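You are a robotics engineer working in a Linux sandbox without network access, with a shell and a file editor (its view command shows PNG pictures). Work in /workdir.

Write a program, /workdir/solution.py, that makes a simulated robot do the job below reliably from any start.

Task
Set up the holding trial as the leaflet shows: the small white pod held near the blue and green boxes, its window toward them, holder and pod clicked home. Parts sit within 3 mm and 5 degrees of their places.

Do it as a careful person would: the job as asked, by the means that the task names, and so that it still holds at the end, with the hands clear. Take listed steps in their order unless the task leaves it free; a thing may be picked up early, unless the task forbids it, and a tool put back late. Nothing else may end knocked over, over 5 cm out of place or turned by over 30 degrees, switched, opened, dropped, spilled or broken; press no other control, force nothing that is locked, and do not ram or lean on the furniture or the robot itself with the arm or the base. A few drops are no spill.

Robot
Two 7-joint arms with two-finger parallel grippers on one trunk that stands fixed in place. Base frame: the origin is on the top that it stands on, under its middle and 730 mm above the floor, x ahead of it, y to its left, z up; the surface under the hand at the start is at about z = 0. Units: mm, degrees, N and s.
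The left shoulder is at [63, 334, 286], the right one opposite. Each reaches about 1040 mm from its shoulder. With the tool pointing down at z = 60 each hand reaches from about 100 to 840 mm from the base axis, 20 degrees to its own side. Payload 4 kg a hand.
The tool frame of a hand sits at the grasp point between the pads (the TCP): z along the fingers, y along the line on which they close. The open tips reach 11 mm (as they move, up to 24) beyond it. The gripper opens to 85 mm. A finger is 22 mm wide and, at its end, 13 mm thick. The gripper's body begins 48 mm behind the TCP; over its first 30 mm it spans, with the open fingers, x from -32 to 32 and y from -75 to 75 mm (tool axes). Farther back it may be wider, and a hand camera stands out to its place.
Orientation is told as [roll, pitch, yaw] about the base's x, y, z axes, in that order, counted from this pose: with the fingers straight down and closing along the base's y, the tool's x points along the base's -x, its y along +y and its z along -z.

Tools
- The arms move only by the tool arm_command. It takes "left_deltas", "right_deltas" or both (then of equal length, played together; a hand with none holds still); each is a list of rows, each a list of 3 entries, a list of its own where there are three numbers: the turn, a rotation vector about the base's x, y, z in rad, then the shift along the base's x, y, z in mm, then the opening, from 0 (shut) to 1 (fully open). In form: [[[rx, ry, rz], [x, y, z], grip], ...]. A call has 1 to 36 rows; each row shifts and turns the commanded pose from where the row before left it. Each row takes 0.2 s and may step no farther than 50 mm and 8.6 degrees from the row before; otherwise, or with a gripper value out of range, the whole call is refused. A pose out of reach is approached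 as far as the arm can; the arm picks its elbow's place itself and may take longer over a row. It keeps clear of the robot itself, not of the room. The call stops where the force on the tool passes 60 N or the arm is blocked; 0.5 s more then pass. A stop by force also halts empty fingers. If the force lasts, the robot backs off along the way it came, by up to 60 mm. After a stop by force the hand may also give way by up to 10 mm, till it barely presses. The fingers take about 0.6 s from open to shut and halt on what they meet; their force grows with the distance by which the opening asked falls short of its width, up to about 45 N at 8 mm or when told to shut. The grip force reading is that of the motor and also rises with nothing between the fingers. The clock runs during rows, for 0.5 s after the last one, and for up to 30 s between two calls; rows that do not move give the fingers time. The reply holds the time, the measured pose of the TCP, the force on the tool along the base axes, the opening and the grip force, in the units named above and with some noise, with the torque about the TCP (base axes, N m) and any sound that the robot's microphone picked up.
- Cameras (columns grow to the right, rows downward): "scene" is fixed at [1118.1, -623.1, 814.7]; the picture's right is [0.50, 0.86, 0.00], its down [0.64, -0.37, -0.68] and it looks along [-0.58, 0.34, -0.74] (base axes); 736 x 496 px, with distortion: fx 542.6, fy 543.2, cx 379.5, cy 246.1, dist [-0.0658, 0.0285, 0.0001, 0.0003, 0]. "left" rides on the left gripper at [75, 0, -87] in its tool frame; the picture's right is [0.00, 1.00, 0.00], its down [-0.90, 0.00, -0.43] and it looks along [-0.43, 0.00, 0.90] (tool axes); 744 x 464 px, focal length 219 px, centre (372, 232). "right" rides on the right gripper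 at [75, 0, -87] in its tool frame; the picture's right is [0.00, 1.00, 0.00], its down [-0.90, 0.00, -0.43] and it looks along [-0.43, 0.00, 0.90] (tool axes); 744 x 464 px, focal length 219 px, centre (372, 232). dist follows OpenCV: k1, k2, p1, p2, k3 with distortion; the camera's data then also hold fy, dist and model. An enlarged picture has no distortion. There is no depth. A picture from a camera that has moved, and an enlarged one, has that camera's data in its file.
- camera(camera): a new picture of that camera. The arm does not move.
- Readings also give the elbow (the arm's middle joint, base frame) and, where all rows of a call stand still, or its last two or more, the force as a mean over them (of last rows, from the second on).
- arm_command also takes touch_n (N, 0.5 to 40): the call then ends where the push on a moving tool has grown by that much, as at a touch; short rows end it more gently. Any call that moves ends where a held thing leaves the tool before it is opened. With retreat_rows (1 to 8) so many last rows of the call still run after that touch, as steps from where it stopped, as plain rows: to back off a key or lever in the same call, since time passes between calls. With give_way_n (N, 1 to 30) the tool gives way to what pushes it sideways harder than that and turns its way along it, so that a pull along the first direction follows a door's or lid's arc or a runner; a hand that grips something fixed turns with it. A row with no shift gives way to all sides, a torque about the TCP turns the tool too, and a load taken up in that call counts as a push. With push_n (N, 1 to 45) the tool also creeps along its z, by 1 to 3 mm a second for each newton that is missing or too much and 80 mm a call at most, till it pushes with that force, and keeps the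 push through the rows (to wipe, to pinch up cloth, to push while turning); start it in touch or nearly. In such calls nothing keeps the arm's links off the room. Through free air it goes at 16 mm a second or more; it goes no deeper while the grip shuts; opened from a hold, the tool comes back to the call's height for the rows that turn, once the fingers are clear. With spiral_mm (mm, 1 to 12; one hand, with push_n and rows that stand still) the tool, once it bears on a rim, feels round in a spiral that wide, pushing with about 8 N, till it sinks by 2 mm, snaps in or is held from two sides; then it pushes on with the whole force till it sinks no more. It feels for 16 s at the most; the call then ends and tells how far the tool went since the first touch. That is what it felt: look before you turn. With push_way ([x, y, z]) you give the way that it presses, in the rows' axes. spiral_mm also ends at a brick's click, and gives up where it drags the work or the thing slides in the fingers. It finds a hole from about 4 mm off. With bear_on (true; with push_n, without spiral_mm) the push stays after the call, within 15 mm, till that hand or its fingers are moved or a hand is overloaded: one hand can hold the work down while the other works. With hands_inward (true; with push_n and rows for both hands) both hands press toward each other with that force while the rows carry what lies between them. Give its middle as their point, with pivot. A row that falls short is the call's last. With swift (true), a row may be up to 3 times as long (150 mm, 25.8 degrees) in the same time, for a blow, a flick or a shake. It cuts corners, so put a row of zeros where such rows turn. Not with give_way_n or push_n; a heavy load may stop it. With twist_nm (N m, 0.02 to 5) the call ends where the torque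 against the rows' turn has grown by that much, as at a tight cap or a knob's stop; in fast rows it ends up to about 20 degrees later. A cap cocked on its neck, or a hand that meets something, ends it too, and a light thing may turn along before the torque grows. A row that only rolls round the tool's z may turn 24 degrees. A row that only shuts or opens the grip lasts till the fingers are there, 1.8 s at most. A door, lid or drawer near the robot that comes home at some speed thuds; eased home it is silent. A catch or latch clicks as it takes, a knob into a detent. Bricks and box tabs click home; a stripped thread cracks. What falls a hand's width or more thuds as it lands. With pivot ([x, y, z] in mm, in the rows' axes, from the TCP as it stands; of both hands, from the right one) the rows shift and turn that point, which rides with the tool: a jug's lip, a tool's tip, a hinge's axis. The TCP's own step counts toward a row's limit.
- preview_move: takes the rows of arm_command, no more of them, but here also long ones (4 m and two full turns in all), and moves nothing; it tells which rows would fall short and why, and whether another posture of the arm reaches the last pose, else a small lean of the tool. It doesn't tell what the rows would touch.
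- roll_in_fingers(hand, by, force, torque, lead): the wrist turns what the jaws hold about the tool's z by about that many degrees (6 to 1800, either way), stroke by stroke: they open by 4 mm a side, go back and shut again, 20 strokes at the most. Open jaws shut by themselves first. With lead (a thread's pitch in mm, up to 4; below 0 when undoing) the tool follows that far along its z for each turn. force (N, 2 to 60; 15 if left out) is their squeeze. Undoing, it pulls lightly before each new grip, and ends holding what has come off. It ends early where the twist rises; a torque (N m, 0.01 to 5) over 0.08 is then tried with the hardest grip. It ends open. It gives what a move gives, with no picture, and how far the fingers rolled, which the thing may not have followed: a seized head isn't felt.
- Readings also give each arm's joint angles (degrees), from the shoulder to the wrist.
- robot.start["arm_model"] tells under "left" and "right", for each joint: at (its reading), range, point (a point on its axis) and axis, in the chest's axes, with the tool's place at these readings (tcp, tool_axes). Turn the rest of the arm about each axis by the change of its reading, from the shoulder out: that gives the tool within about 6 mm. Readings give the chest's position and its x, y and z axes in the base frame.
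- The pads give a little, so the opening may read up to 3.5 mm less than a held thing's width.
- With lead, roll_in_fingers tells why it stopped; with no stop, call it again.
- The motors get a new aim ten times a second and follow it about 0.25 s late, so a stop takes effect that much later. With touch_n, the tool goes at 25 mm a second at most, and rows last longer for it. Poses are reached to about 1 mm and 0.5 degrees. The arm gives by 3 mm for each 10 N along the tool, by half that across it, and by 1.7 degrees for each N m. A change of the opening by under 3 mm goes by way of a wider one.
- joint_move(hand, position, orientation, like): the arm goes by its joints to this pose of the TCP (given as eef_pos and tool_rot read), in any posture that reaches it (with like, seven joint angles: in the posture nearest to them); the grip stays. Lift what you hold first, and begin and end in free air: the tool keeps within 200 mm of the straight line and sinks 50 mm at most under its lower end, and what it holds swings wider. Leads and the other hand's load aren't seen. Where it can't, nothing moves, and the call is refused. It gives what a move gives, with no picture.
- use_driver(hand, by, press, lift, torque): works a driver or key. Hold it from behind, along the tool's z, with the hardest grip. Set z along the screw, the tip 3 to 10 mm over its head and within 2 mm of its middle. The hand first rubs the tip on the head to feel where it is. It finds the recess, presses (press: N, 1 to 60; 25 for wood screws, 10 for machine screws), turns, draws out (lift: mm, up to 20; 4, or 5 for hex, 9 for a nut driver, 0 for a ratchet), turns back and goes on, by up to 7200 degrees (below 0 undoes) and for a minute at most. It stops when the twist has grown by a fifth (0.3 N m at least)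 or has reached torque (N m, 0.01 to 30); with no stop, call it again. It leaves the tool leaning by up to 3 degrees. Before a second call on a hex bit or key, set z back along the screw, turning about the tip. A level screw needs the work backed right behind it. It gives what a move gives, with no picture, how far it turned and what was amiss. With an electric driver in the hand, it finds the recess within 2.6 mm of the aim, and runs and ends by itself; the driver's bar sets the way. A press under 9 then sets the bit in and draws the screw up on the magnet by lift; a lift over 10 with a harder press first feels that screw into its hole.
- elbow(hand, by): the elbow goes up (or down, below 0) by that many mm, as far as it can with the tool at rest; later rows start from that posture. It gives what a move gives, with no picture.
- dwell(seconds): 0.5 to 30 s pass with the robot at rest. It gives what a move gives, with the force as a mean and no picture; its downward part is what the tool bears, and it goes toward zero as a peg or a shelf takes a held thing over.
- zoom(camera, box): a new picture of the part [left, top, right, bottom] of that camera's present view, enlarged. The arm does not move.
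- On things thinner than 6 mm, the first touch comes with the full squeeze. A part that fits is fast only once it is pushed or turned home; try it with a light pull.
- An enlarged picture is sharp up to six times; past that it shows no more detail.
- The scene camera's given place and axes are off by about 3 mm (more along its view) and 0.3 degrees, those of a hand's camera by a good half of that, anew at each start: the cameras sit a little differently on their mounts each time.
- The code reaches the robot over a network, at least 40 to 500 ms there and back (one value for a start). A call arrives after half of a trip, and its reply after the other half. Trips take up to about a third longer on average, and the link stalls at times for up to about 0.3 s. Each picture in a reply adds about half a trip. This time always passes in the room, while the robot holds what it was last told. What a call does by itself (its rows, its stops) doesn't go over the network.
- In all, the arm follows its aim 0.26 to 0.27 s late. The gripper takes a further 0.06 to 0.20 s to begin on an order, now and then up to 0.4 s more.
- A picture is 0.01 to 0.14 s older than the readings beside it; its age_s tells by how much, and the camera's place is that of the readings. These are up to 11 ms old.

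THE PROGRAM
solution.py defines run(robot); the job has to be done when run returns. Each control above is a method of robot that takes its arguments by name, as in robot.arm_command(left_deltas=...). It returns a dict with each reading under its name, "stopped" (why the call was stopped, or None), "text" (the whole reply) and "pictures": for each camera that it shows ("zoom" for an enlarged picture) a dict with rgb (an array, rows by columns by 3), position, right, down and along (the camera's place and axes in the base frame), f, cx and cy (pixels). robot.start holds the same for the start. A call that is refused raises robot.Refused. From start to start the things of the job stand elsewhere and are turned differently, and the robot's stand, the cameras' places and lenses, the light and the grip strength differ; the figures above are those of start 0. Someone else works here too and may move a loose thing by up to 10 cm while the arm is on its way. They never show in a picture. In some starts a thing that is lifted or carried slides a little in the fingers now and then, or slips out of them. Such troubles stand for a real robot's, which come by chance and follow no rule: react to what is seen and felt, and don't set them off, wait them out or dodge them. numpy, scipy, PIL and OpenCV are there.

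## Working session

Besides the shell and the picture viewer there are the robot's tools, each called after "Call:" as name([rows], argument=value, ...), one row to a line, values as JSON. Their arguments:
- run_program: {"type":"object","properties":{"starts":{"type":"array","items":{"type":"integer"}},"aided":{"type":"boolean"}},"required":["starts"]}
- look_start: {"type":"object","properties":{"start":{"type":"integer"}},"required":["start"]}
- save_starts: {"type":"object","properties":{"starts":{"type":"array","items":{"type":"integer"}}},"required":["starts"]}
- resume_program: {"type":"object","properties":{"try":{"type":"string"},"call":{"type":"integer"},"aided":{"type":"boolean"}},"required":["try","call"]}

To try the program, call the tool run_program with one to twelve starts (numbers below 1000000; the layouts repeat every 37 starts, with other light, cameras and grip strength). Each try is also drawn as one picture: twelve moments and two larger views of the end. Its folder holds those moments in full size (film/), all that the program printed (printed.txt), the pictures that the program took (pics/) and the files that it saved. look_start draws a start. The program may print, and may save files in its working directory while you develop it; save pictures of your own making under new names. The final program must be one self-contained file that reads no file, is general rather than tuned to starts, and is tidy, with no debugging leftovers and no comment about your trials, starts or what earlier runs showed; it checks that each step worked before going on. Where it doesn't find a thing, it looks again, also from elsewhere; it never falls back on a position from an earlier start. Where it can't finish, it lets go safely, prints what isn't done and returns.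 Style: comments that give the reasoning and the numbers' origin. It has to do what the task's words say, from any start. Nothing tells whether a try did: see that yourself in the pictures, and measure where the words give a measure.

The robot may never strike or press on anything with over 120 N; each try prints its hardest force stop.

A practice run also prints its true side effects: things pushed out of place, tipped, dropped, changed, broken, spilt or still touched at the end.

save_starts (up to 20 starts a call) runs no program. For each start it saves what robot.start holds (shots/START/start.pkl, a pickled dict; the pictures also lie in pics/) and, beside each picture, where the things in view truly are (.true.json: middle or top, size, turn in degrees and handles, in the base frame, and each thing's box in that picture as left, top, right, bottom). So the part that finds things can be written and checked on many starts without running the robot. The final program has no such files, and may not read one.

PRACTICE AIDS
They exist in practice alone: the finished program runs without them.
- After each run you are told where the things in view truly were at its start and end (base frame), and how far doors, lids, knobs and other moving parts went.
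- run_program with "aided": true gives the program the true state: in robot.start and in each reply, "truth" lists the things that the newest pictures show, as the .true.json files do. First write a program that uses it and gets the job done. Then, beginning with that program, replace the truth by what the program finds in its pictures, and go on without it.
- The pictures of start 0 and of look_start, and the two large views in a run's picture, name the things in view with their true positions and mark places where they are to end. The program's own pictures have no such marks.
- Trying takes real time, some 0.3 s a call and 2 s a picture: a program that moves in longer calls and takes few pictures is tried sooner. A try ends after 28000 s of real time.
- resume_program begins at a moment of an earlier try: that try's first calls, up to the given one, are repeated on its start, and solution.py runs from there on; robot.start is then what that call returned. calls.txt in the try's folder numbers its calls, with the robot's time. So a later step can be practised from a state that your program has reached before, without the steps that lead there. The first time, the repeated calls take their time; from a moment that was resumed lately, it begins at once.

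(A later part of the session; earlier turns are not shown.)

```bash
cd /workdir && cat src/40_kinematics.py src/50_planning.py src/60_arm.py
```

```text
# -------------------------------------------------------------------------- kinematics

DOWN = np.diag([-1.0, 1.0, -1.0])  # The tool's axes when all three angles read 0.

# Joints 4 and 6 keep off the stretched poses, where the arm can't follow a straight line.
# Joint 7 keeps off its stops, since near them the robot swings the elbow down sideways.
LOWEST = np.array([-120, -60, -170, 16, -150, 14, -158])
HIGHEST = np.array([120, 110, 170, 141, 150, 113, 158])


def tool_pose(reply, hand="right"):
    angles = Rotation.from_euler("xyz", reply[hand + "_tool_rot"], degrees=True)
    return frame(angles.as_matrix() @ DOWN, reply[hand + "_eef_pos"])


class Kinematics:
    """The right arm's model. Postures are arrays of seven joint angles, in stacks."""

    def __init__(self, start):
        model = start["arm_model"]["right"]
        chest = frame(np.array(start["chest axes"]).T, start["chest position"])
        self.zero = np.array(model["at"])
        self.points = apply(chest, model["point"])
        self.axes = unit(np.array(model["axis"]) @ chest[:3, :3].T)
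        self.tool = chest @ frame(np.array(model["tool_axes"]).T, model["tcp"])
        self.base = self.points[0] * (1, 1, 0)
        self.wrist_length = np.linalg.norm(self.tool[:3, 3] - self.points[5])

    def forward(self, postures):
        """The tool's poses, and the joints' places and axes."""
        chain, points, axes = np.eye(4), [], []
        for point, axis, angles in zip(self.points, self.axes, (postures - self.zero).T):
            rotation = turn(axis, angles)
            chain = chain @ frame(rotation, point - rotation @ point)
            points.append(apply(chain, point))
            axes.append(chain[..., :3, :3] @ axis)
        return chain @ self.tool, np.stack(points, -2), np.stack(axes, -2)

    def solve(self, poses, seeds=None):
        """Postures with the elbow straight up (joint 3 at 0), and how far inside the limits.

        That margin is in degrees, and below 0 for a pose out of reach.
        """
        if seeds is None:
            wrist = apply(poses, -self.wrist_length * Z) - self.base
            seeds = np.tile([0.0, 35, 0, 85, 0, 60, 0], (len(poses), 1))
            seeds[:, 0] = np.degrees(np.arctan2(wrist[:, 1], wrist[:, 0]) * self.axes[0, 2])
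            tools, _, axes = self.forward(seeds)
            seeds[:, 6] = np.degrees((turn_between(tools, poses) * axes[:, 6]).sum(1))
        postures, free = np.array(seeds, float), [0, 1, 3, 4, 5, 6]
        lever = 300.0  # mm that count like a radian: about the hand's length.
        for _ in range(16):
            tools, points, axes = self.forward(postures)
            error = np.c_[turn_between(tools, poses) * lever, poses[:, :3, 3] - tools[:, :3, 3]]
            swing = np.cross(axes, tools[:, None, :3, 3] - points)
            slopes = np.concatenate([axes * lever, swing], axis=2)[:, free]
            damped = slopes @ np.swapaxes(slopes, 1, 2) + 100 * np.eye(6)
            step = np.degrees(np.linalg.solve(damped, slopes @ error[..., None])[..., 0])
            postures[:, free] += step / np.maximum(1, abs(step).max(1, keepdims=True) / 25)
            postures[:, 3] = np.maximum(postures[:, 3], 5)
        postures = (postures + 180) % 360 - 180
        margin = np.minimum(postures - LOWEST, HIGHEST - postures).min(1)
        return postures, np.where(np.linalg.norm(error, axis=1) < 1, margin, -99)
# ---------------------------------------------------------------------------- planning

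MAT = 4  # The parts mat is this thick; the fingers treat the whole table as that high.
HEADROOM = 135  # The empty hand travels above the tallest part, wherever that has been put.
PLAY = 14  # The fingers open this much wider than the part, to go round it or to let go.
BACK = frame(place=(0, 0, -60))  # From a grasp to where the fingers are clear of the part.
LIFT = 30  # A gripped part first rises this far: out of the deepest hole, 18 mm.
STEEPEST = 62  # Tilted farther from straight down, the hand's body is too near the table.
CAMERA = (75, 0, -87)  # The hand camera's place in the tool frame, by the robot's manual.

# A camera that looks straight down, with the top of its picture toward x.
DOWNWARD = np.array([[0, -1, 0], [-1, 0, 0], [0, 0, -1.0]])


def tilt(tools):
    return np.degrees(np.arccos(np.clip(-tools[..., 2, 2], -1, 1)))


@functools.cache
def grasps_of(part):
    """For each way to close on the part: its width, tool poses in its frame and their costs."""
    sets = []
    for axis, held in part.grips:
        width = held[1, axis] - held[0, axis]
        closing, along = np.eye(3)[axis], np.eye(3)[axis - 1]
        square = np.c_[np.cross(closing, along), closing, along]
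        rotations = turn(closing, np.arange(0, 360, 10)) @ square
        rotations = np.concatenate([rotations, rotations @ turn(Z, 180)])
        deepest = 0.6 * np.delete(held[1] - held[0], axis).min()
        tips = [(aside, 0, depth - finger_reach(width))
                for aside in (0, -10, 10, -22, 22) for depth in np.linspace(-deepest, deepest, 13)]
        poses = (frame(rotations, held.mean(0))[:, None] @ frame(place=tips)).reshape(-1, 4, 4)
        pad = apply(poses, [(x, 0, finger_reach(width) - z)
                            for x in range(-10, 11, 4) for z in range(1, 38, 2)])
        touching = ((pad >= held[0]) & (pad <= held[1])).all(2)
        area = 4 * 2 * touching.sum(1)
        centre = (pad * touching[..., None]).sum(1) / np.maximum(touching.sum(1), 1)[:, None]
        # A wide contact holds best, and one in line with the part's middle pushes it straight.
        lever = np.linalg.norm((centre - part.middle) * (1, 1, 0.2), axis=1)
        # Seen straight along its axis, a part doesn't show how it pivots in the fingers.
        end_on = ramp(unit(apply(poses, CAMERA) - part.middle)[:, 2], 0.95, 0.99)
        costs, keep = 500 / np.maximum(area, 1) + lever / 8 + 2 * end_on, area >= 56
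        for boxes, least in ((gripper_boxes(width)[2:], 5), (gripper_boxes(width + 6)[:2], 1.5),
                             (swept_gripper(width + PLAY), 1.5)):
            keep[keep] = gap(poses[keep], boxes, np.eye(4), part.boxes) > least
        sets.append((width, poses[keep], costs[keep]))
    return sets


def swept_gripper(width):
    """The room that the gripper passes through on its way from BACK."""
    return gripper_boxes(width) + [BACK[:3, 3], (0, 0, 0)]


class Room:
    """Where things stand, and the viewpoints, grasps and ways that keep clear of them.

    A load is what moves with the tool: a list of (pose in the tool frame, boxes).
    """

    def __init__(self, model):
        self.model, self.poses = model, {}
        self.bare = np.zeros((0, 3))  # Places on the table at which a part may be set down.
        self.failed = {part: [] for part in PARTS}  # Grasps after which something went wrong.
        column = np.array([box(46, 46, (0, 340))])
        mast = np.array([box(80, 80, (0, 130)), box(25, 25, (0, 900))])
        self.robot = [(frame(place=model.base), column), (np.eye(4), mast),
                      (frame(place=model.base * (1, -1, 1)), column)]

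    def solids(self, *without):
        """The known things, and the robot's own columns and mast."""
        return self.robot + [(pose, shape.boxes) for shape, pose in self.poses.items()
                             if shape not in without]

    def seat(self, part):
        parent, origin = SEATS[part]
        return self.poses[parent] @ frame(place=origin)

    def place(self, shape):
        """The seat as it is when the parts under it sit dead true."""
        if shape is PLATE:
            return self.poses[PLATE]
        parent, origin = SEATS[shape]
        return self.place(parent) @ frame(place=origin)

    def clearance(self, tools, load, *without):
        """The least gap, up to 40 mm, between the load at each tool pose and all else."""
        least = np.full(len(tools), 40.0)
        for offset, boxes in load:
            poses = tools @ offset
            least = np.minimum(least, lowest(poses, boxes) - MAT)
            for pose, solid in self.solids(*without):
                near = gap(poses, hull(boxes), pose, hull(solid)) < least
                if near.any():
                    least[near] = np.minimum(least[near], gap(poses[near], boxes, pose, solid))
        return least

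    def reach(self, tools, seeds=None):
        """As Kinematics.solve, but out of reach too where the arm would touch the leaflet."""
        postures, margin = self.model.solve(tools, seeds)
        if LEAFLET in self.poses:
            pose, joints = self.poses[LEAFLET], self.model.forward(postures)[1]
            links = np.concatenate([np.linspace(joints[:, 3], joints[:, end], 5, endpoint=False)
                                    for end in (1, 5)])
            link = np.array([box(48, 48, 48)])  # The arm is 92 mm thick.
            room = gap(frame(pose[:3, :3], links.reshape(-1, 3)), link, pose, LEAFLET.boxes)
            margin[room.reshape(len(links), -1).min(0) < 10] = -99
        return postures, margin

    def strain(self, tools, width, part, slack=0):
        """What it costs to grip or let go of the part at each tool pose; infinite if it can't be.

        slack: degrees by which the limits may be overstepped, and twice the mm of room given up.
        """
        costs, able = tilt(tools) / 10, tilt(tools) < STEEPEST + slack
        if able.any():
            hand = np.concatenate([gripper_boxes(width)[:2], swept_gripper(width + PLAY)])
            room = self.clearance(tools[able], [(np.eye(4), hand)], part)
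            costs[able] += 3 * ramp(room, 10, 0)
            able[able] = room > 2 - slack / 2
        for way in (tools, tools @ BACK, moved(tools, LIFT * Z)):
            if able.any():
                margin = self.reach(way[able])[1]
                costs[able] += ramp(margin, 8, 0)
                able[able] = margin > -slack
        return np.where(able, costs, np.inf)

    def cheapest(self, part, width, grasps, costs, targets):
        """The best of the grasps with the best of the targets: (cost, grasp, target), or None.

        targets: poses for the part, and their costs.
        """
        tools = (targets[0][:, None] @ grasps).reshape(-1, 4, 4)
        costs = np.add.outer(targets[1], costs).ravel()
        hopes = np.where(tilt(tools) < STEEPEST, costs + tilt(tools) / 10, np.inf)
        order, best = np.argsort(hopes)[:min(np.isfinite(hopes).sum(), 4000)], (np.inf, None)
        for first in range(0, len(order), 250):
            batch = order[first:first + 250]
            if hopes[batch[0]] > best[0] - 1:
                break
            totals = costs[batch] + self.strain(tools[batch], width, part)
            best = min(best, (totals.min(), batch[totals.argmin()]), key=lambda entry: entry[0])
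        if best[1] is not None:
            return best[0], grasps[best[1] % len(grasps)], targets[0][best[1] // len(grasps)]

    def transfer(self, part, targets):
        """How to take the part to one of the targets: (width, grasp, target), or None."""
        plans = []
        for width, grasps, costs in grasps_of(part):
            costs = costs + self.strain(self.poses[part] @ grasps, width, part)
            for failed in self.failed[part]:
                costs += 1.5 * (angle_between(grasps, failed) < 25)
            able = np.isfinite(costs)
            plan = self.cheapest(part, width, grasps[able], costs[able], targets)
            if plan:
                plans.append((plan[0], width, *plan[1:]))
        return min(plans, key=lambda plan: plan[0])[1:] if plans else None

    def seats(self, part):
        """The part's poses in its seat, as targets."""
        return self.seat(part) @ part.same, np.zeros(len(part.same))

    def stops(self, part, now):
        """Targets on the bare table, near where the part is now and in easy reach.

        Upright is best. Failing that, another face must come down, to get on from there.
        """
        radii = np.linalg.norm(self.bare - self.model.base, axis=1)
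        spots = self.bare[(radii > 300) & (radii < 620)]
        elbow_room = [(np.eye(4), np.array([box(60, 60, (50, 60))]))]
        rooms = self.clearance(frame(place=spots), elbow_room, part)
        costs = np.linalg.norm(spots - now[:3, 3], axis=1) / 150 + 4 * ramp(rooms, 40, 0)
        chosen = []
        for index in np.argsort(costs):
            apart = all(np.linalg.norm(spots[index] - spots[other]) > 90 for other in chosen)
            if len(chosen) < 3 and apart and rooms[index] > 10:
                chosen.append(index)
        poses, prices = [], []
        for rest in ANY_FACE if part is not HOLDER else part.rests:
            up = max((rest @ same[:3, :3])[2, 2] for same in part.same)
            price = 0 if up > 0.9 else 12 * (1 - up) + 6 * (rest[2] @ now[2, :3] > 0.9)
            turned = part.resting(turn(Z, np.arange(0, 360, 30)) @ rest)
            for index in chosen:
                # The wrist leans easily to the sides, so a part should lie across the arm's reach.
                lengthwise = abs(turned[:, :3, 2] @ unit(spots[index] - self.model.base))
                poses += list(moved(turned, spots[index]))
                prices += list(price + costs[index] + 4 * lengthwise + RANDOM.random(len(turned)))
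        return np.reshape(poses, (-1, 4, 4)), np.array(prices)

    def viewpoint(self, shape, pose, mount, posture, used):
        """A tool pose for a close look, unlike those used (camera poses) for this thing so far."""
        middle, cameras, costs = apply(pose, shape.middle), [], []
        for slant, distance in itertools.product((-45, -30, -15, 20, 35, 50), (220, 280, 350)):
            # The fingers begin just under the picture's centre, so the thing must be above it.
            above = np.degrees(np.arcsin(shape.radius / distance)) - 3
            headings = turn(Z, np.arange(0, 360, 30))
            eyes = middle + distance * headings @ turn(Y, -slant) @ Z
            cameras += list(frame(headings @ turn(Y, above - slant) @ DOWNWARD, eyes))
            costs += [distance / 100 + abs(abs(slant) - 35) / 20] * len(eyes)
        cameras, costs = np.array(cameras), np.array(costs)
        tools, eyes, hand = cameras @ inverse(mount), cameras[:, :3, 3], gripper_boxes(WIDEST)
        postures, margin = self.reach(tools)
        room = self.clearance(tools, [(np.eye(4), hand)])
        able = (margin > 3) & (room > 30) & (lowest(tools, hand) > HEADROOM)
        if not able.any():
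            raise Setback(f"the {shape.name} can't be seen from close by")
        points = apply(pose, shape.sparse[0][::3])
        costs += 8 * hidden(points, eyes[:, None], self.solids(shape)).mean(1)
        costs += abs(postures - posture).max(1) / 150
        for camera in used:
            cosine = unit(eyes - middle) @ unit(camera[:3, 3] - middle)
            costs += 6 * np.exp(-(np.degrees(np.arccos(np.clip(cosine, -1, 1))) / 35) ** 2)
            costs += 2 * np.exp(-(angle_between(cameras, camera) / 60) ** 2)
        return tools[able][costs[able].argmin()]

    def route(self, start, goal, load, floor):
        """Three runs of poses: up, across and down. The load crosses as little over floor as it can.

        The lower a part is carried, the less it bounces if it slips out.
        """
        for least, more in itertools.product((18, 9, 3), (0, 20, 45, 75, 110, 150, 200)):
            tops = [self.raised(end, load, floor + more) for end in (start, goal)]
            if any(top is None for top in tops):
                continue
            for across in self.crossings(*tops):
                bottom = min(lowest(across @ offset, boxes).min() for offset, boxes in load)
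                if bottom > floor - 8 and self.clearance(across, load).min() > least:
                    return tops[0][None], across, goal[None]
        raise Setback("there is no clear way for the hand")

    def raised(self, tool, load, level):
        """The pose with the load up at that level: straight up, or aslant where the reach ends."""
        rise = level - min(lowest(tool @ offset, boxes) for offset, boxes in load)
        if rise <= 0:
            return tool
        inward = unit((self.model.base - tool[:3, 3]) * (1, 1, 0))
        tops = moved(tool, rise * (Z + np.outer((0, 0.3, -0.3, 0.6, -0.6, 1), inward)))
        for top in tops[self.reach(tops)[1] > -2]:
            room = self.clearance(np.array([tool, *line(tool, top, 8)]), load)
            if room.min() >= min(room[0] - 0.5, 6):
                return top

    def crossings(self, start, goal):
        """Ways from one pose to the other within reach: straight, then as the joints swing.

        The hand turns as the joints do, since the short way round may be past a joint's stop.
        """
        ends = self.model.solve(np.array([start, goal]))[0]
        count = max(abs(ends[1] - ends[0]).max() / 6, np.linalg.norm(goal[:3, 3] - start[:3, 3]) / 25)
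        postures = np.linspace(*ends, int(count) + 2)
        swung = self.model.forward(postures)[0]
        swung[0], swung[-1] = start, goal
        straight = frame(swung[:, :3, :3], np.linspace(start[:3, 3], goal[:3, 3], len(swung)))
        for poses in (straight, swung):
            # The limits have 5 degrees to spare, and the hand may already stand in them.
            if self.reach(poses[1:], postures[1:])[1].min() > -4:
                yield poses
# --------------------------------------------------------------------------------- arm

MOST_ROWS = 36


def row(start, end, opening):
    return [turn_between(start, end).tolist(), (end[:3, 3] - start[:3, 3]).tolist(), opening]


class Arm:
    """Drives the right arm and takes pictures with its camera."""

    def __init__(self, robot):
        self.robot, self.reply, self.model = robot, robot.start, Kinematics(robot.start)
        # Rows add to the commanded pose, about which the tool wanders by up to 1 mm.
        self.aim, self.opening = self.pose, WIDEST
        self.wide = robot.start["pictures"]["right"]
        self.mount = inverse(self.pose) @ camera_pose(self.wide)
        self.white = None
        self.snapped = False  # Whether a catch was last heard to take rather than to let go.

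    @property
    def pose(self):
        return tool_pose(self.reply)

    @property
    def posture(self):
        return np.array(self.reply["right_joint angles"])

    @property
    def width(self):
        return self.reply["right_width"]

    def call(self, control, **arguments):
        """Uses one of the robot's moves. Returns why it was stopped, or None."""
        try:
            self.reply = getattr(self.robot, control)(**arguments)
        except self.robot.Refused as refusal:
            raise Setback(f"{control} was refused: {refusal}") from None
        for sound in re.findall("snap|pop", str(self.reply.get("heard"))):
            self.snapped = sound == "snap"
        if self.reply["stopped"]:
            self.aim = self.pose
        return self.reply["stopped"]

    def run_rows(self, poses, **options):
        """One row to each of the poses. Returns why they were stopped, or None."""
        for first in range(0, len(poses), MOST_ROWS):
            path = [self.aim, *poses[first:first + MOST_ROWS]]
            rows = [row(a, b, self.opening / WIDEST) for a, b in itertools.pairwise(path)]
            self.aim = path[-1]
            if stopped := self.call("arm_command", right_deltas=rows, **options):
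                return stopped

    def follow(self, *runs):
        """Goes through runs of poses in free air, at up to 140 mm a second."""
        poses = [self.aim]
        for run in runs:
            for pose in run:
                poses += list(line(poses[-1], pose, 28))
            poses.append(poses[-1])  # The arm is a row late; without a pause it cuts the corner.
        if stopped := self.run_rows(poses[1:]):
            raise Setback(stopped)
        if np.linalg.norm(self.pose[:3, 3] - self.aim[:3, 3]) > 8:
            self.ease_off()
            raise Setback("the arm fell short")

    def feel(self, goal, force, step=4):
        """Goes straight to the goal, and tells whether a touch of that force ended it.

        The stop comes a row late, so the push grows by another 2 N for each mm of step.
        """
        way = unit(goal[:3, 3] - self.aim[:3, 3])
        if not self.run_rows(line(self.aim, goal, step), touch_n=force):
            return False
        # The commanded pose stays on the line, as far along it as the tool has got.
        self.aim = moved(goal, way * (way @ (self.pose[:3, 3] - goal[:3, 3])))
        return True

    def feel_round(self):
        """Slides the held part round on a rim till it sinks into the hole."""
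        if not self.run_rows([self.aim] * 3, push_n=8, push_way=[0, 0, -1], spiral_mm=3):
            self.ease_off()

    def open_to(self, width):
        self.opening = min(width, WIDEST)
        self.run_rows([self.aim])

    def joint_move(self, tool, posture):
        angles = Rotation.from_matrix(tool[:3, :3] @ DOWN).as_euler("xyz", degrees=True)
        stopped = self.call("joint_move", hand="right", position=tool[:3, 3].tolist(),
                            orientation=angles.tolist(), like=posture.tolist())
        if stopped:
            raise Setback(stopped)
        self.aim = tool

    def ease_off(self):
        """Makes the pose that the tool has the commanded one, which ends any push."""
        self.joint_move(self.pose, self.posture)

    def take_posture(self, tool):
        """Goes to the pose by the joints, with the elbow straight up as the plans assume."""
        self.joint_move(tool, self.model.solve(tool[None])[0][0])

    def raise_elbow(self):
        """Rows let the elbow drift aside; this brings it back with the tool at rest."""
        if abs(self.posture[2]) > 12:
            self.call("elbow", hand="right", by=200)

    def make_room(self):
        """Lifts both hands above the leaflet, and parks the left one before its own column."""
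        left = tool_pose(self.reply, "left")
        parked = frame(left[:3, :3], self.model.base * (1, -1, 1) + (360, -30, 350))
        raised = moved(self.aim, max(350 - self.aim[2, 3], 0) * Z)
        count = len(line(left, parked, 40)) + 3
        rows = [[[0, 0, 0], ((end - start)[:3, 3] / count).tolist(), 1]
                for start, end in ((left, parked), (self.aim, raised))]
        self.aim = raised
        self.call("arm_command", left_deltas=rows[:1] * count, right_deltas=rows[1:] * count)

    def look(self, points=None):
        """A view from the hand at rest: the whole picture, or enlarged to hold the points."""
        self.call("dwell", seconds=0.5)
        tool = self.pose
        camera = tool @ self.mount
        if points is None:
            picture = self.robot.camera(camera="right")["pictures"]["right"]
            self.white = white_of(picture["rgb"])
        else:
            whole = View(self.wide, camera, None)
            pixels = np.clip(whole.project(points), 0, whole.size)
            share = np.clip((np.ptp(pixels, axis=0) / whole.size).max(), 1 / 6, 1)  # Sharp to 6x.
            half = share * whole.size / 2
            middle = np.clip((pixels.min(0) + pixels.max(0)) / 2, half, whole.size - half)
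            part = np.r_[middle - half, middle + half].round().astype(int).tolist()
            picture = self.robot.zoom(camera="right", box=part)["pictures"]["zoom"]
        # The camera doesn't see itself or its bracket, the gripper's last two boxes.
        return View(picture, camera, self.white, [(tool, gripper_boxes(self.width)[:-2])])
```

```bash
cd /workdir && cat src/70_job.py
```

```text
# --------------------------------------------------------------------------------- job

THERE = 0.25  # The least match at which a thing counts as seen.
DECIDED = 60  # The lead in evidence, as mm of edge, that settles which way round a part is.
SEATED = (2.4, 3.5)  # mm and degrees: inside the task's 3 and 5 by more than a fit errs.
MOST_STEPS, MOST_SETBACKS = 70, 12  # A smooth run takes ten steps.

# Rounds of overview poses: the bearing from the arm's column, the distance from it, and the
# way that the picture's top points (0 is outward). The fingers hide its lower half, and
# turned sideways it spans the whole reach.
OVERVIEWS = [[(-45, 400, 90), (-10, 400, 90), (15, 400, -90), (60, 400, -90)],
             [(75, 330, -90), (30, 300, 0), (-15, 330, 0), (-30, 480, -90), (-70, 330, 90)],
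             [(-30, 500, 90), (0, 520, -60), (30, 450, 120), (50, 330, 90)]]


def around(shape, pose, margin):
    """The corners of a thing's box, widened by the margin."""
    return apply(pose, corners(widened(shape.bounds, margin)))


class Job:
    """The steps of the job, each of which checks its result or raises a Setback."""

    def __init__(self, robot):
        self.arm = Arm(robot)
        self.room = Room(self.arm.model)
        self.poses = self.room.poses
        self.leads = {}  # For each thing, other poses at which the overview saw it.
        self.doubted = {PLATE, *PARTS}  # Things that need a close look before they are relied on.
        self.clicked = set()
        self.inspected = False  # Whether all has been looked over since the last grip.
        # The part in the hand, its pose in the tool frame, and its width between the fingers.
        self.held, self.hold, self.span = None, None, None

    # Getting about

    def travel(self, goal, opening=WIDEST):
        """Takes the empty hand to the goal; the fingers take the opening once they are up."""
        load = [(np.eye(4), gripper_boxes(width)) for width in (self.arm.opening, opening)]
        up, across, down = self.room.route(self.arm.aim, goal, load, HEADROOM)
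        self.arm.follow(up)
        self.arm.opening = opening
        self.arm.follow(across)
        self.arm.raise_elbow()
        self.arm.take_posture(across[-1])  # After this the commanded pose is known exactly.
        if across[-1][2, 3] > goal[2, 3]:
            self.arm.follow(down)

    def carry(self, target):
        """Takes the held part to just over the target, and returns its pose there."""
        heights = np.arange(20, 80, 5)
        poses = moved(target, np.outer(heights, Z))
        clear = self.room.clearance(poses, [(np.eye(4), self.held.boxes)])
        above = poses[np.argmax(clear >= min(14, clear.max()))]
        load = [(np.eye(4), gripper_boxes(self.span)), (self.hold, self.held.boxes)]
        self.arm.follow(*self.room.route(self.arm.aim, above @ inverse(self.hold), load, 25))
        self.arm.raise_elbow()
        return above

    # Looking

    def close_view(self, shape, pose, views):
        """A view of a thing from close by, from another side than the views so far."""
        self.travel(self.room.viewpoint(shape, pose, self.arm.mount, self.arm.posture,
                                        [view.camera for view in views]))
        return self.arm.look(around(shape, pose, 14))

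    def overview(self, stage):
        """Looks over the table from high up, and finds all that is not where it was."""
        views = []
        for bearing, distance, heading in OVERVIEWS[stage]:
            eye = self.arm.model.base + turn(Z, bearing) @ (distance, 0, 465)
            tool = frame(turn(Z, bearing + heading) @ DOWNWARD, eye) @ inverse(self.arm.mount)
            (self.travel if self.poses else self.arm.take_posture)(tool)
            views.append(self.arm.look())
        places = self.arm.model.base + (350, 50, 0) + flat_grid(640, 8)
        for shape in ({PLATE, LEAFLET} | self.exposed()) & set(self.poses):
            fit = Fit(shape, self.poses[shape], views, self.room.solids(shape))
            if fit.match < THERE and fit.in_view > 0.3:
                del self.poses[shape]
        # Later rounds also try for a part that has landed on the plate or on the green box.
        floors = [(0,), (0, 15.5), (0, 15.5, 51)][stage]
        for shape in [PLATE, LEAFLET] + PARTS:
            if shape not in self.poses:
                self.spot(shape, views, places, floors if shape in PARTS else (0,))
        self.room.bare = bare_table(views, self.room.solids(), places[::5])

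    def survey(self):
        """Takes overviews till the plate is found, and the leaflet if it is anywhere near."""
        for stage in range(len(OVERVIEWS)):
            self.overview(stage)
            if PLATE in self.poses and LEAFLET in self.poses:
                return
        if PLATE not in self.poses:
            raise Setback("the plate is not to be seen")

    def spot(self, shape, views, places, floors):
        """Searches overviews for a thing. It takes the best fit, and keeps the others as leads."""
        others = self.room.solids()
        keys = sightings(shape, views, others, places, floors, {LEAFLET: 20, POD: 7}.get(shape, 4))
        found = []
        for fit in search(shape, views, others, keys, floors):
            fresh = all(shape.error(fit.pose, pose)[0] > 30 for pose in found)
            if fresh and fit.match > THERE and fit.in_view > 0.4:
                found.append(fit.pose)
        if found:
            self.poses[shape], self.leads[shape] = found[0], found[1:3]
            self.doubted.add(shape)

    def calibrate(self):
        """Fits the camera's true place on the hand, and the plate's pose, from four sides."""
        views, pose = [], self.poses[PLATE]
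        for _ in range(4):
            views.append(self.close_view(PLATE, pose, views))
        others = self.room.solids(PLATE)
        # The plate lies flat on the surface that the base frame starts from.
        heading = np.degrees(np.arctan2(pose[1, 0], pose[0, 0]))
        pose = frame(turn(Z, heading), pose[:3, 3] * (1, 1, 0))
        pose, correction = refine(PLATE, pose, views, others, (7, 5, 3, 2, 1.2, 1.2, 0.8, 0.8),
                                  (0.05, 0.05, 3, 10, 10, 0.1), mount=True)
        if Fit(PLATE, pose, views, others).match < 2 * THERE:
            del self.poses[PLATE]
            raise Setback("the plate is not where it seemed to be")
        self.poses[PLATE], self.arm.mount = pose, self.arm.mount @ correction
        self.doubted.discard(PLATE)

    def examine(self, part, pose):
        """The part's exact pose if it is near this one, else None.

        It is looked at from two sides, and from more till it is clear which way round it is.
        """
        others, seated = self.room.solids(part), self.near_seat(part)
        views = [self.close_view(part, pose, [])]
        while len(views) < 4:
            views.append(self.close_view(part, pose, views))
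            keys = [apply(pose, part.key_point)]
            floors = {0, max(0, round(lowest(pose, part.boxes)))}
            # A seat hides much of a part but leaves it little play, so that is tried first.
            fits = variants(part, pose, views, others, SNUG) if seated else []
            if not fits or fits[0].match < 1.6 * THERE:
                fits = search(part, views, others, keys, floors, [pose])
            if fits and THERE / 2 < fits[0].match < 1.6 * THERE:
                fits = search(part, views, others, keys, floors, [fits[0].pose], askew=True)
            if not fits or fits[0].match < THERE:
                return None
            best, pose = fits[0], fits[0].pose
            rivals = [fit.evidence for fit in fits if part.error(fit.pose, pose)[1] > 30]
            if best.in_view > 0.6 and best.evidence > max(rivals, default=0) + DECIDED:
                break
        return pose

    def find(self, part):
        """Makes sure of the part's pose, with new overviews if it is not where it was."""
        for stage in range(len(OVERVIEWS) + 1):
            while part in self.poses:
                pose = self.examine(part, self.poses[part])
                if pose is not None:
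                    self.poses[part], self.leads[part] = pose, []
                    self.doubted.discard(part)
                    return
                del self.poses[part]
                if self.leads.get(part):
                    self.poses[part] = self.leads[part].pop(0)
            if stage < len(OVERVIEWS):
                self.overview(stage)
        raise Setback(f"the {part.name} is not to be found")

    def confirm(self, shape, pose):
        """The thing's pose by a picture from where the hand is, if that is close to this one."""
        view, others = self.arm.look(around(shape, pose, 10)), self.room.solids(shape)
        if self.held:
            others.append((self.arm.pose @ self.hold, self.held.boxes))
            if Fit(shape, pose, [view], others).in_view < 0.15:
                return pose  # The held part hides it; then the touch will tell.
        fitted = refine(shape, pose, [view], others, (3, 2, 1.2, 0.8), SNUG)
        if Fit(shape, fitted, [view], others).match < THERE or shape.error(fitted, pose)[0] > 4:
            self.doubted.add(shape)
            raise Setback(f"the {shape.name} is not where it should be")
        return fitted

    def check_grip(self):
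        # The pads give, so the opening may read up to 3.5 mm less than the part's width.
        if not -4 < self.arm.width - self.span < 3:
            raise Setback(f"the {self.held.name} is not squarely between the fingers")

    def measure_hold(self):
        """Fits the held part's pose in the hand. The flat pads let it slide and pivot only."""
        self.check_grip()
        part = self.held
        views = [self.arm.look(around(part, self.arm.pose @ self.hold, 12))]
        tool, others = self.arm.pose, self.room.solids()
        before, closing = tool @ self.hold, abs(self.hold[1, :3]) > 0.9
        loose = np.r_[np.where(closing, 10, 0.4), np.where(closing, 0.5, 10)]
        tries = [(before, [0.4] * 6), (before, loose)]
        for size in (1, 1, 3, 3):
            spread = (0, 4 * size, 0, 3 * size, 0, 3 * size)
            tries.append((jiggle(part, before, views, others, spread, tool[:3, :3]), loose))
        fits = [Fit(part, refine(part, guess, views, others, (2, 1.2, 0.8, 0.6), leeway),
                    views, others) for guess, leeway in tries]
        fits = [fit for fit in fits if fits_in(part, fit.pose, others, 4)] or fits[:1]
        # One view can fit poses far apart, so the farther it has slid, the better it must match.
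        slides = np.array([sum(part.error(fit.pose, before)) for fit in fits])
        best = fits[np.argmax([fit.match for fit in fits] / (1 + np.minimum(slides / 45, 0.4)))]
        self.check_grip()
        if best.match < THERE:
            raise Setback(f"the {part.name} can't be made out in the hand")
        self.hold = inverse(tool) @ best.pose

    # Handling

    def pick(self, part, width, grasp):
        self.travel(self.poses[part] @ grasp @ BACK, min(width + PLAY, WIDEST))
        # Someone may have moved it while the arm was on its way.
        self.poses[part] = self.confirm(part, self.poses[part])
        tool = self.poses[part] @ grasp
        self.arm.follow([tool @ BACK])
        if self.arm.feel(tool, 6):
            self.arm.follow([tool @ BACK])
            raise Setback(f"the fingers met something on their way round the {part.name}")
        self.held, self.hold, self.span = part, inverse(grasp), width
        self.inspected = False
        self.arm.open_to(0)
        self.check_grip()
        # The fingers centre the part and square it; the rest is as the hand came to stand.
        off = inverse(tool) @ self.arm.pose
        pivot = turn(Y, np.degrees(turn_between(np.eye(4), off)[1]))
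        self.hold = inverse(grasp @ frame(pivot, off[:3, 3] * (1, 0, 1)))
        del self.poses[part]
        self.clicked.discard(part)
        self.arm.snapped = False
        self.arm.follow([moved(self.arm.aim, LIFT * Z)])
        self.measure_hold()

    def can_let_go(self, tool):
        """Whether a planned pose will still do, now that the part has shifted in the fingers."""
        return np.isfinite(self.room.strain(tool[None], self.span, self.held, slack=4)[0])

    def release(self):
        self.poses[self.held] = self.arm.pose @ self.hold
        self.held = None
        self.arm.open_to(self.span + PLAY)
        self.arm.feel(self.arm.aim @ BACK, 10)

    def set_down(self, target):
        """Puts the held part on the table and lets go once it stands there."""
        self.carry(target)
        with contextlib.suppress(Setback):  # The touch finds the table even if the look fails.
            self.measure_hold()
        tool = target @ inverse(self.hold)
        if self.can_let_go(tool):
            self.arm.follow([moved(tool, 18 * Z)])
        self.arm.feel(moved(self.arm.aim, -70 * Z), 3, step=2)
        self.doubted.add(self.held)
        self.release()

    def insert(self, target):
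        """Seats the held part, lets go and looks whether it sits right."""
        part, parent = self.held, SEATS[self.held][0]
        for _ in range(4):
            above = self.carry(target)
            self.measure_hold()  # It may have slid on the way.
            if parent.error(self.confirm(parent, self.poses[parent]), self.poses[parent])[0] > 2:
                self.doubted.add(parent)
                raise Setback(f"the {parent.name} has moved")
            if not self.can_let_go(target @ inverse(self.hold)):
                raise Setback(f"the {part.name} has slid too far in the fingers")
            self.arm.follow([above @ inverse(self.hold)])
            if self.push_home(target):
                break
            self.arm.follow([moved(self.arm.aim, LIFT * Z)])
        else:
            raise Setback(f"the {part.name} doesn't go into the {parent.name}")
        self.release()
        if self.arm.snapped:
            self.clicked.add(part)
        self.poses[part] = self.confirm(part, target)

    def push_home(self, target):
        """Lowers the held part into its seat, and tells whether it has got there."""
        part = self.held

        def height():
            return (self.arm.pose @ self.hold)[2, 3] - target[2, 3]

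        self.arm.feel(moved(target, -5 * Z) @ inverse(self.hold), 5, step=1.5)
        # The holes have 0.5 mm of play and no chamfers, less than the arm's own error.
        if height() > DEPTHS[part] - 3:
            self.check_grip()
            self.arm.feel_round()
        self.measure_hold()
        if part not in CLICKING:
            return self.sits(part, self.arm.pose @ self.hold)
        if height() < DEPTHS[part] - 3:
            # A catch holds the part as it leans when it takes, so it is first set straight.
            tool = target @ inverse(self.hold)
            self.arm.follow([moved(tool, max(height(), 0) * Z)])
            # Arm and fingers give 1 mm for 2 N. A catch needs about 14 N, and from about 18 N
            # on the part may slide in the fingers, so the push grows only as far as needed.
            for depth in (6, 10, 18):
                if self.arm.feel(moved(tool, -depth * Z), 24, step=1.5) or self.arm.snapped:
                    break
            self.arm.ease_off()
        return self.arm.snapped

    def free_hand(self):
        """After a setback: sets down what is still held, and draws the hand back."""
        part = self.held
        if not part:
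            return
        self.room.failed[part].append(inverse(self.hold))
        self.arm.open_to(0)
        if part in self.poses or self.arm.width < 10:  # It was never lifted, or it has fallen.
            self.held = None
            self.arm.open_to(max(self.arm.width, self.span) + PLAY)
            self.arm.feel(self.arm.aim @ BACK, 10)
            return
        now, self.span = self.arm.pose @ self.hold, self.arm.width
        stops = self.room.stops(part, now)
        plan = self.room.cheapest(part, self.span, inverse(self.hold)[None], [0], stops)
        self.set_down(plan[2] if plan else now)

    # The whole

    def sits(self, part, pose):
        """Whether that pose is the part's place, by the plate and by what it sits in."""
        errors = [part.error(pose, goal) for goal in (self.room.place(part), self.room.seat(part))]
        if part is HOLDER and POD not in self.clicked:
            # Its lean shifts the pod, which has another 0.6 mm of play in the cup.
            distance, angle = POD.error(pose @ frame(place=SEATS[POD][1]), self.room.place(POD))
            errors.append((distance + 0.6, angle))
        return np.less(errors, SEATED).all()

    def near_seat(self, part):
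        return (part in self.poses and SEATS[part][0] in self.poses
                and np.less(part.error(self.poses[part], self.room.seat(part)), 5).all())

    def exposed(self):
        """The parts with no other in them. One that sits right vouches for the one it hides."""
        return set(PARTS) - {SEATS[part][0] for part in PARTS if self.near_seat(part)}

    def done(self, part):
        parent = SEATS[part][0]
        return (part in self.poses and part not in self.doubted and parent in self.poses
                and (parent is PLATE or self.done(parent))
                and (part in self.clicked or part not in CLICKING)
                and self.sits(part, self.poses[part]))

    def undone(self):
        return [part for part in PARTS if not self.done(part)]

    def move_aside(self, part):
        plan = self.room.transfer(part, self.room.stops(part, self.poses[part]))
        if not plan:
            raise Setback(f"the {part.name} can't be gripped where it is")
        self.pick(part, *plan[:2])
        self.set_down(plan[2])

    def step(self, part):
        """Takes the part to its seat or, if no grasp does for both, to a stop on the way."""
        self.find(part)
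        if self.undone()[:1] != [part]:
            return
        for other in PARTS:
            # A part that is in this one, or on its seat, has to go first.
            ways = np.array([moved(self.poses[part], 15 * Z), moved(self.room.seat(part), 15 * Z)])
            if other is not part and other in self.poses and other is not SEATS[part][0]:
                if gap(ways, part.boxes, self.poses[other], other.boxes).min() < 0:
                    self.find(other)
                    self.move_aside(other)
                    return
        if plan := self.room.transfer(part, self.room.seats(part)):
            self.pick(part, *plan[:2])
            self.insert(plan[2])
        else:
            self.move_aside(part)

    def work(self):
        """Goes on till all four parts have been seen home, or too much has gone wrong."""
        lost, setbacks = True, 0
        for _ in range(MOST_STEPS):
            try:
                self.free_hand()
                if lost:
                    self.survey()
                    lost = False
                if PLATE in self.doubted:
                    self.calibrate()
                if self.undone():
                    self.step(self.undone()[0])
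                elif self.inspected:
                    return
                else:
                    self.doubted |= self.exposed()
                    self.inspected = True
            except Setback as setback:
                print("Setback:", setback)
                self.doubted |= self.exposed()
                lost, setbacks = True, setbacks + 1
                if setbacks == MOST_SETBACKS:
                    return

    def withdraw(self):
        """Lets go of what may still be held, and lifts the hand well clear."""
        with contextlib.suppress(Setback):
            self.free_hand()
        with contextlib.suppress(Setback):
            if self.held:  # There is no way to the bare table, so it stays on what is below it.
                self.arm.feel(moved(self.arm.aim, -self.arm.aim[2, 3] * Z), 3, step=2)
                self.release()
            load = [(np.eye(4), gripper_boxes(self.arm.opening))]
            top = self.room.raised(self.arm.aim, load, 300)
            if top is not None:
                self.arm.follow([top])


def run(robot):
    job = Job(robot)
    job.arm.make_room()
    job.work()
    job.withdraw()
    for part in job.undone():
        print(f"Not done: the {part.name} is not home in the {SEATS[part][0].name}.")
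```

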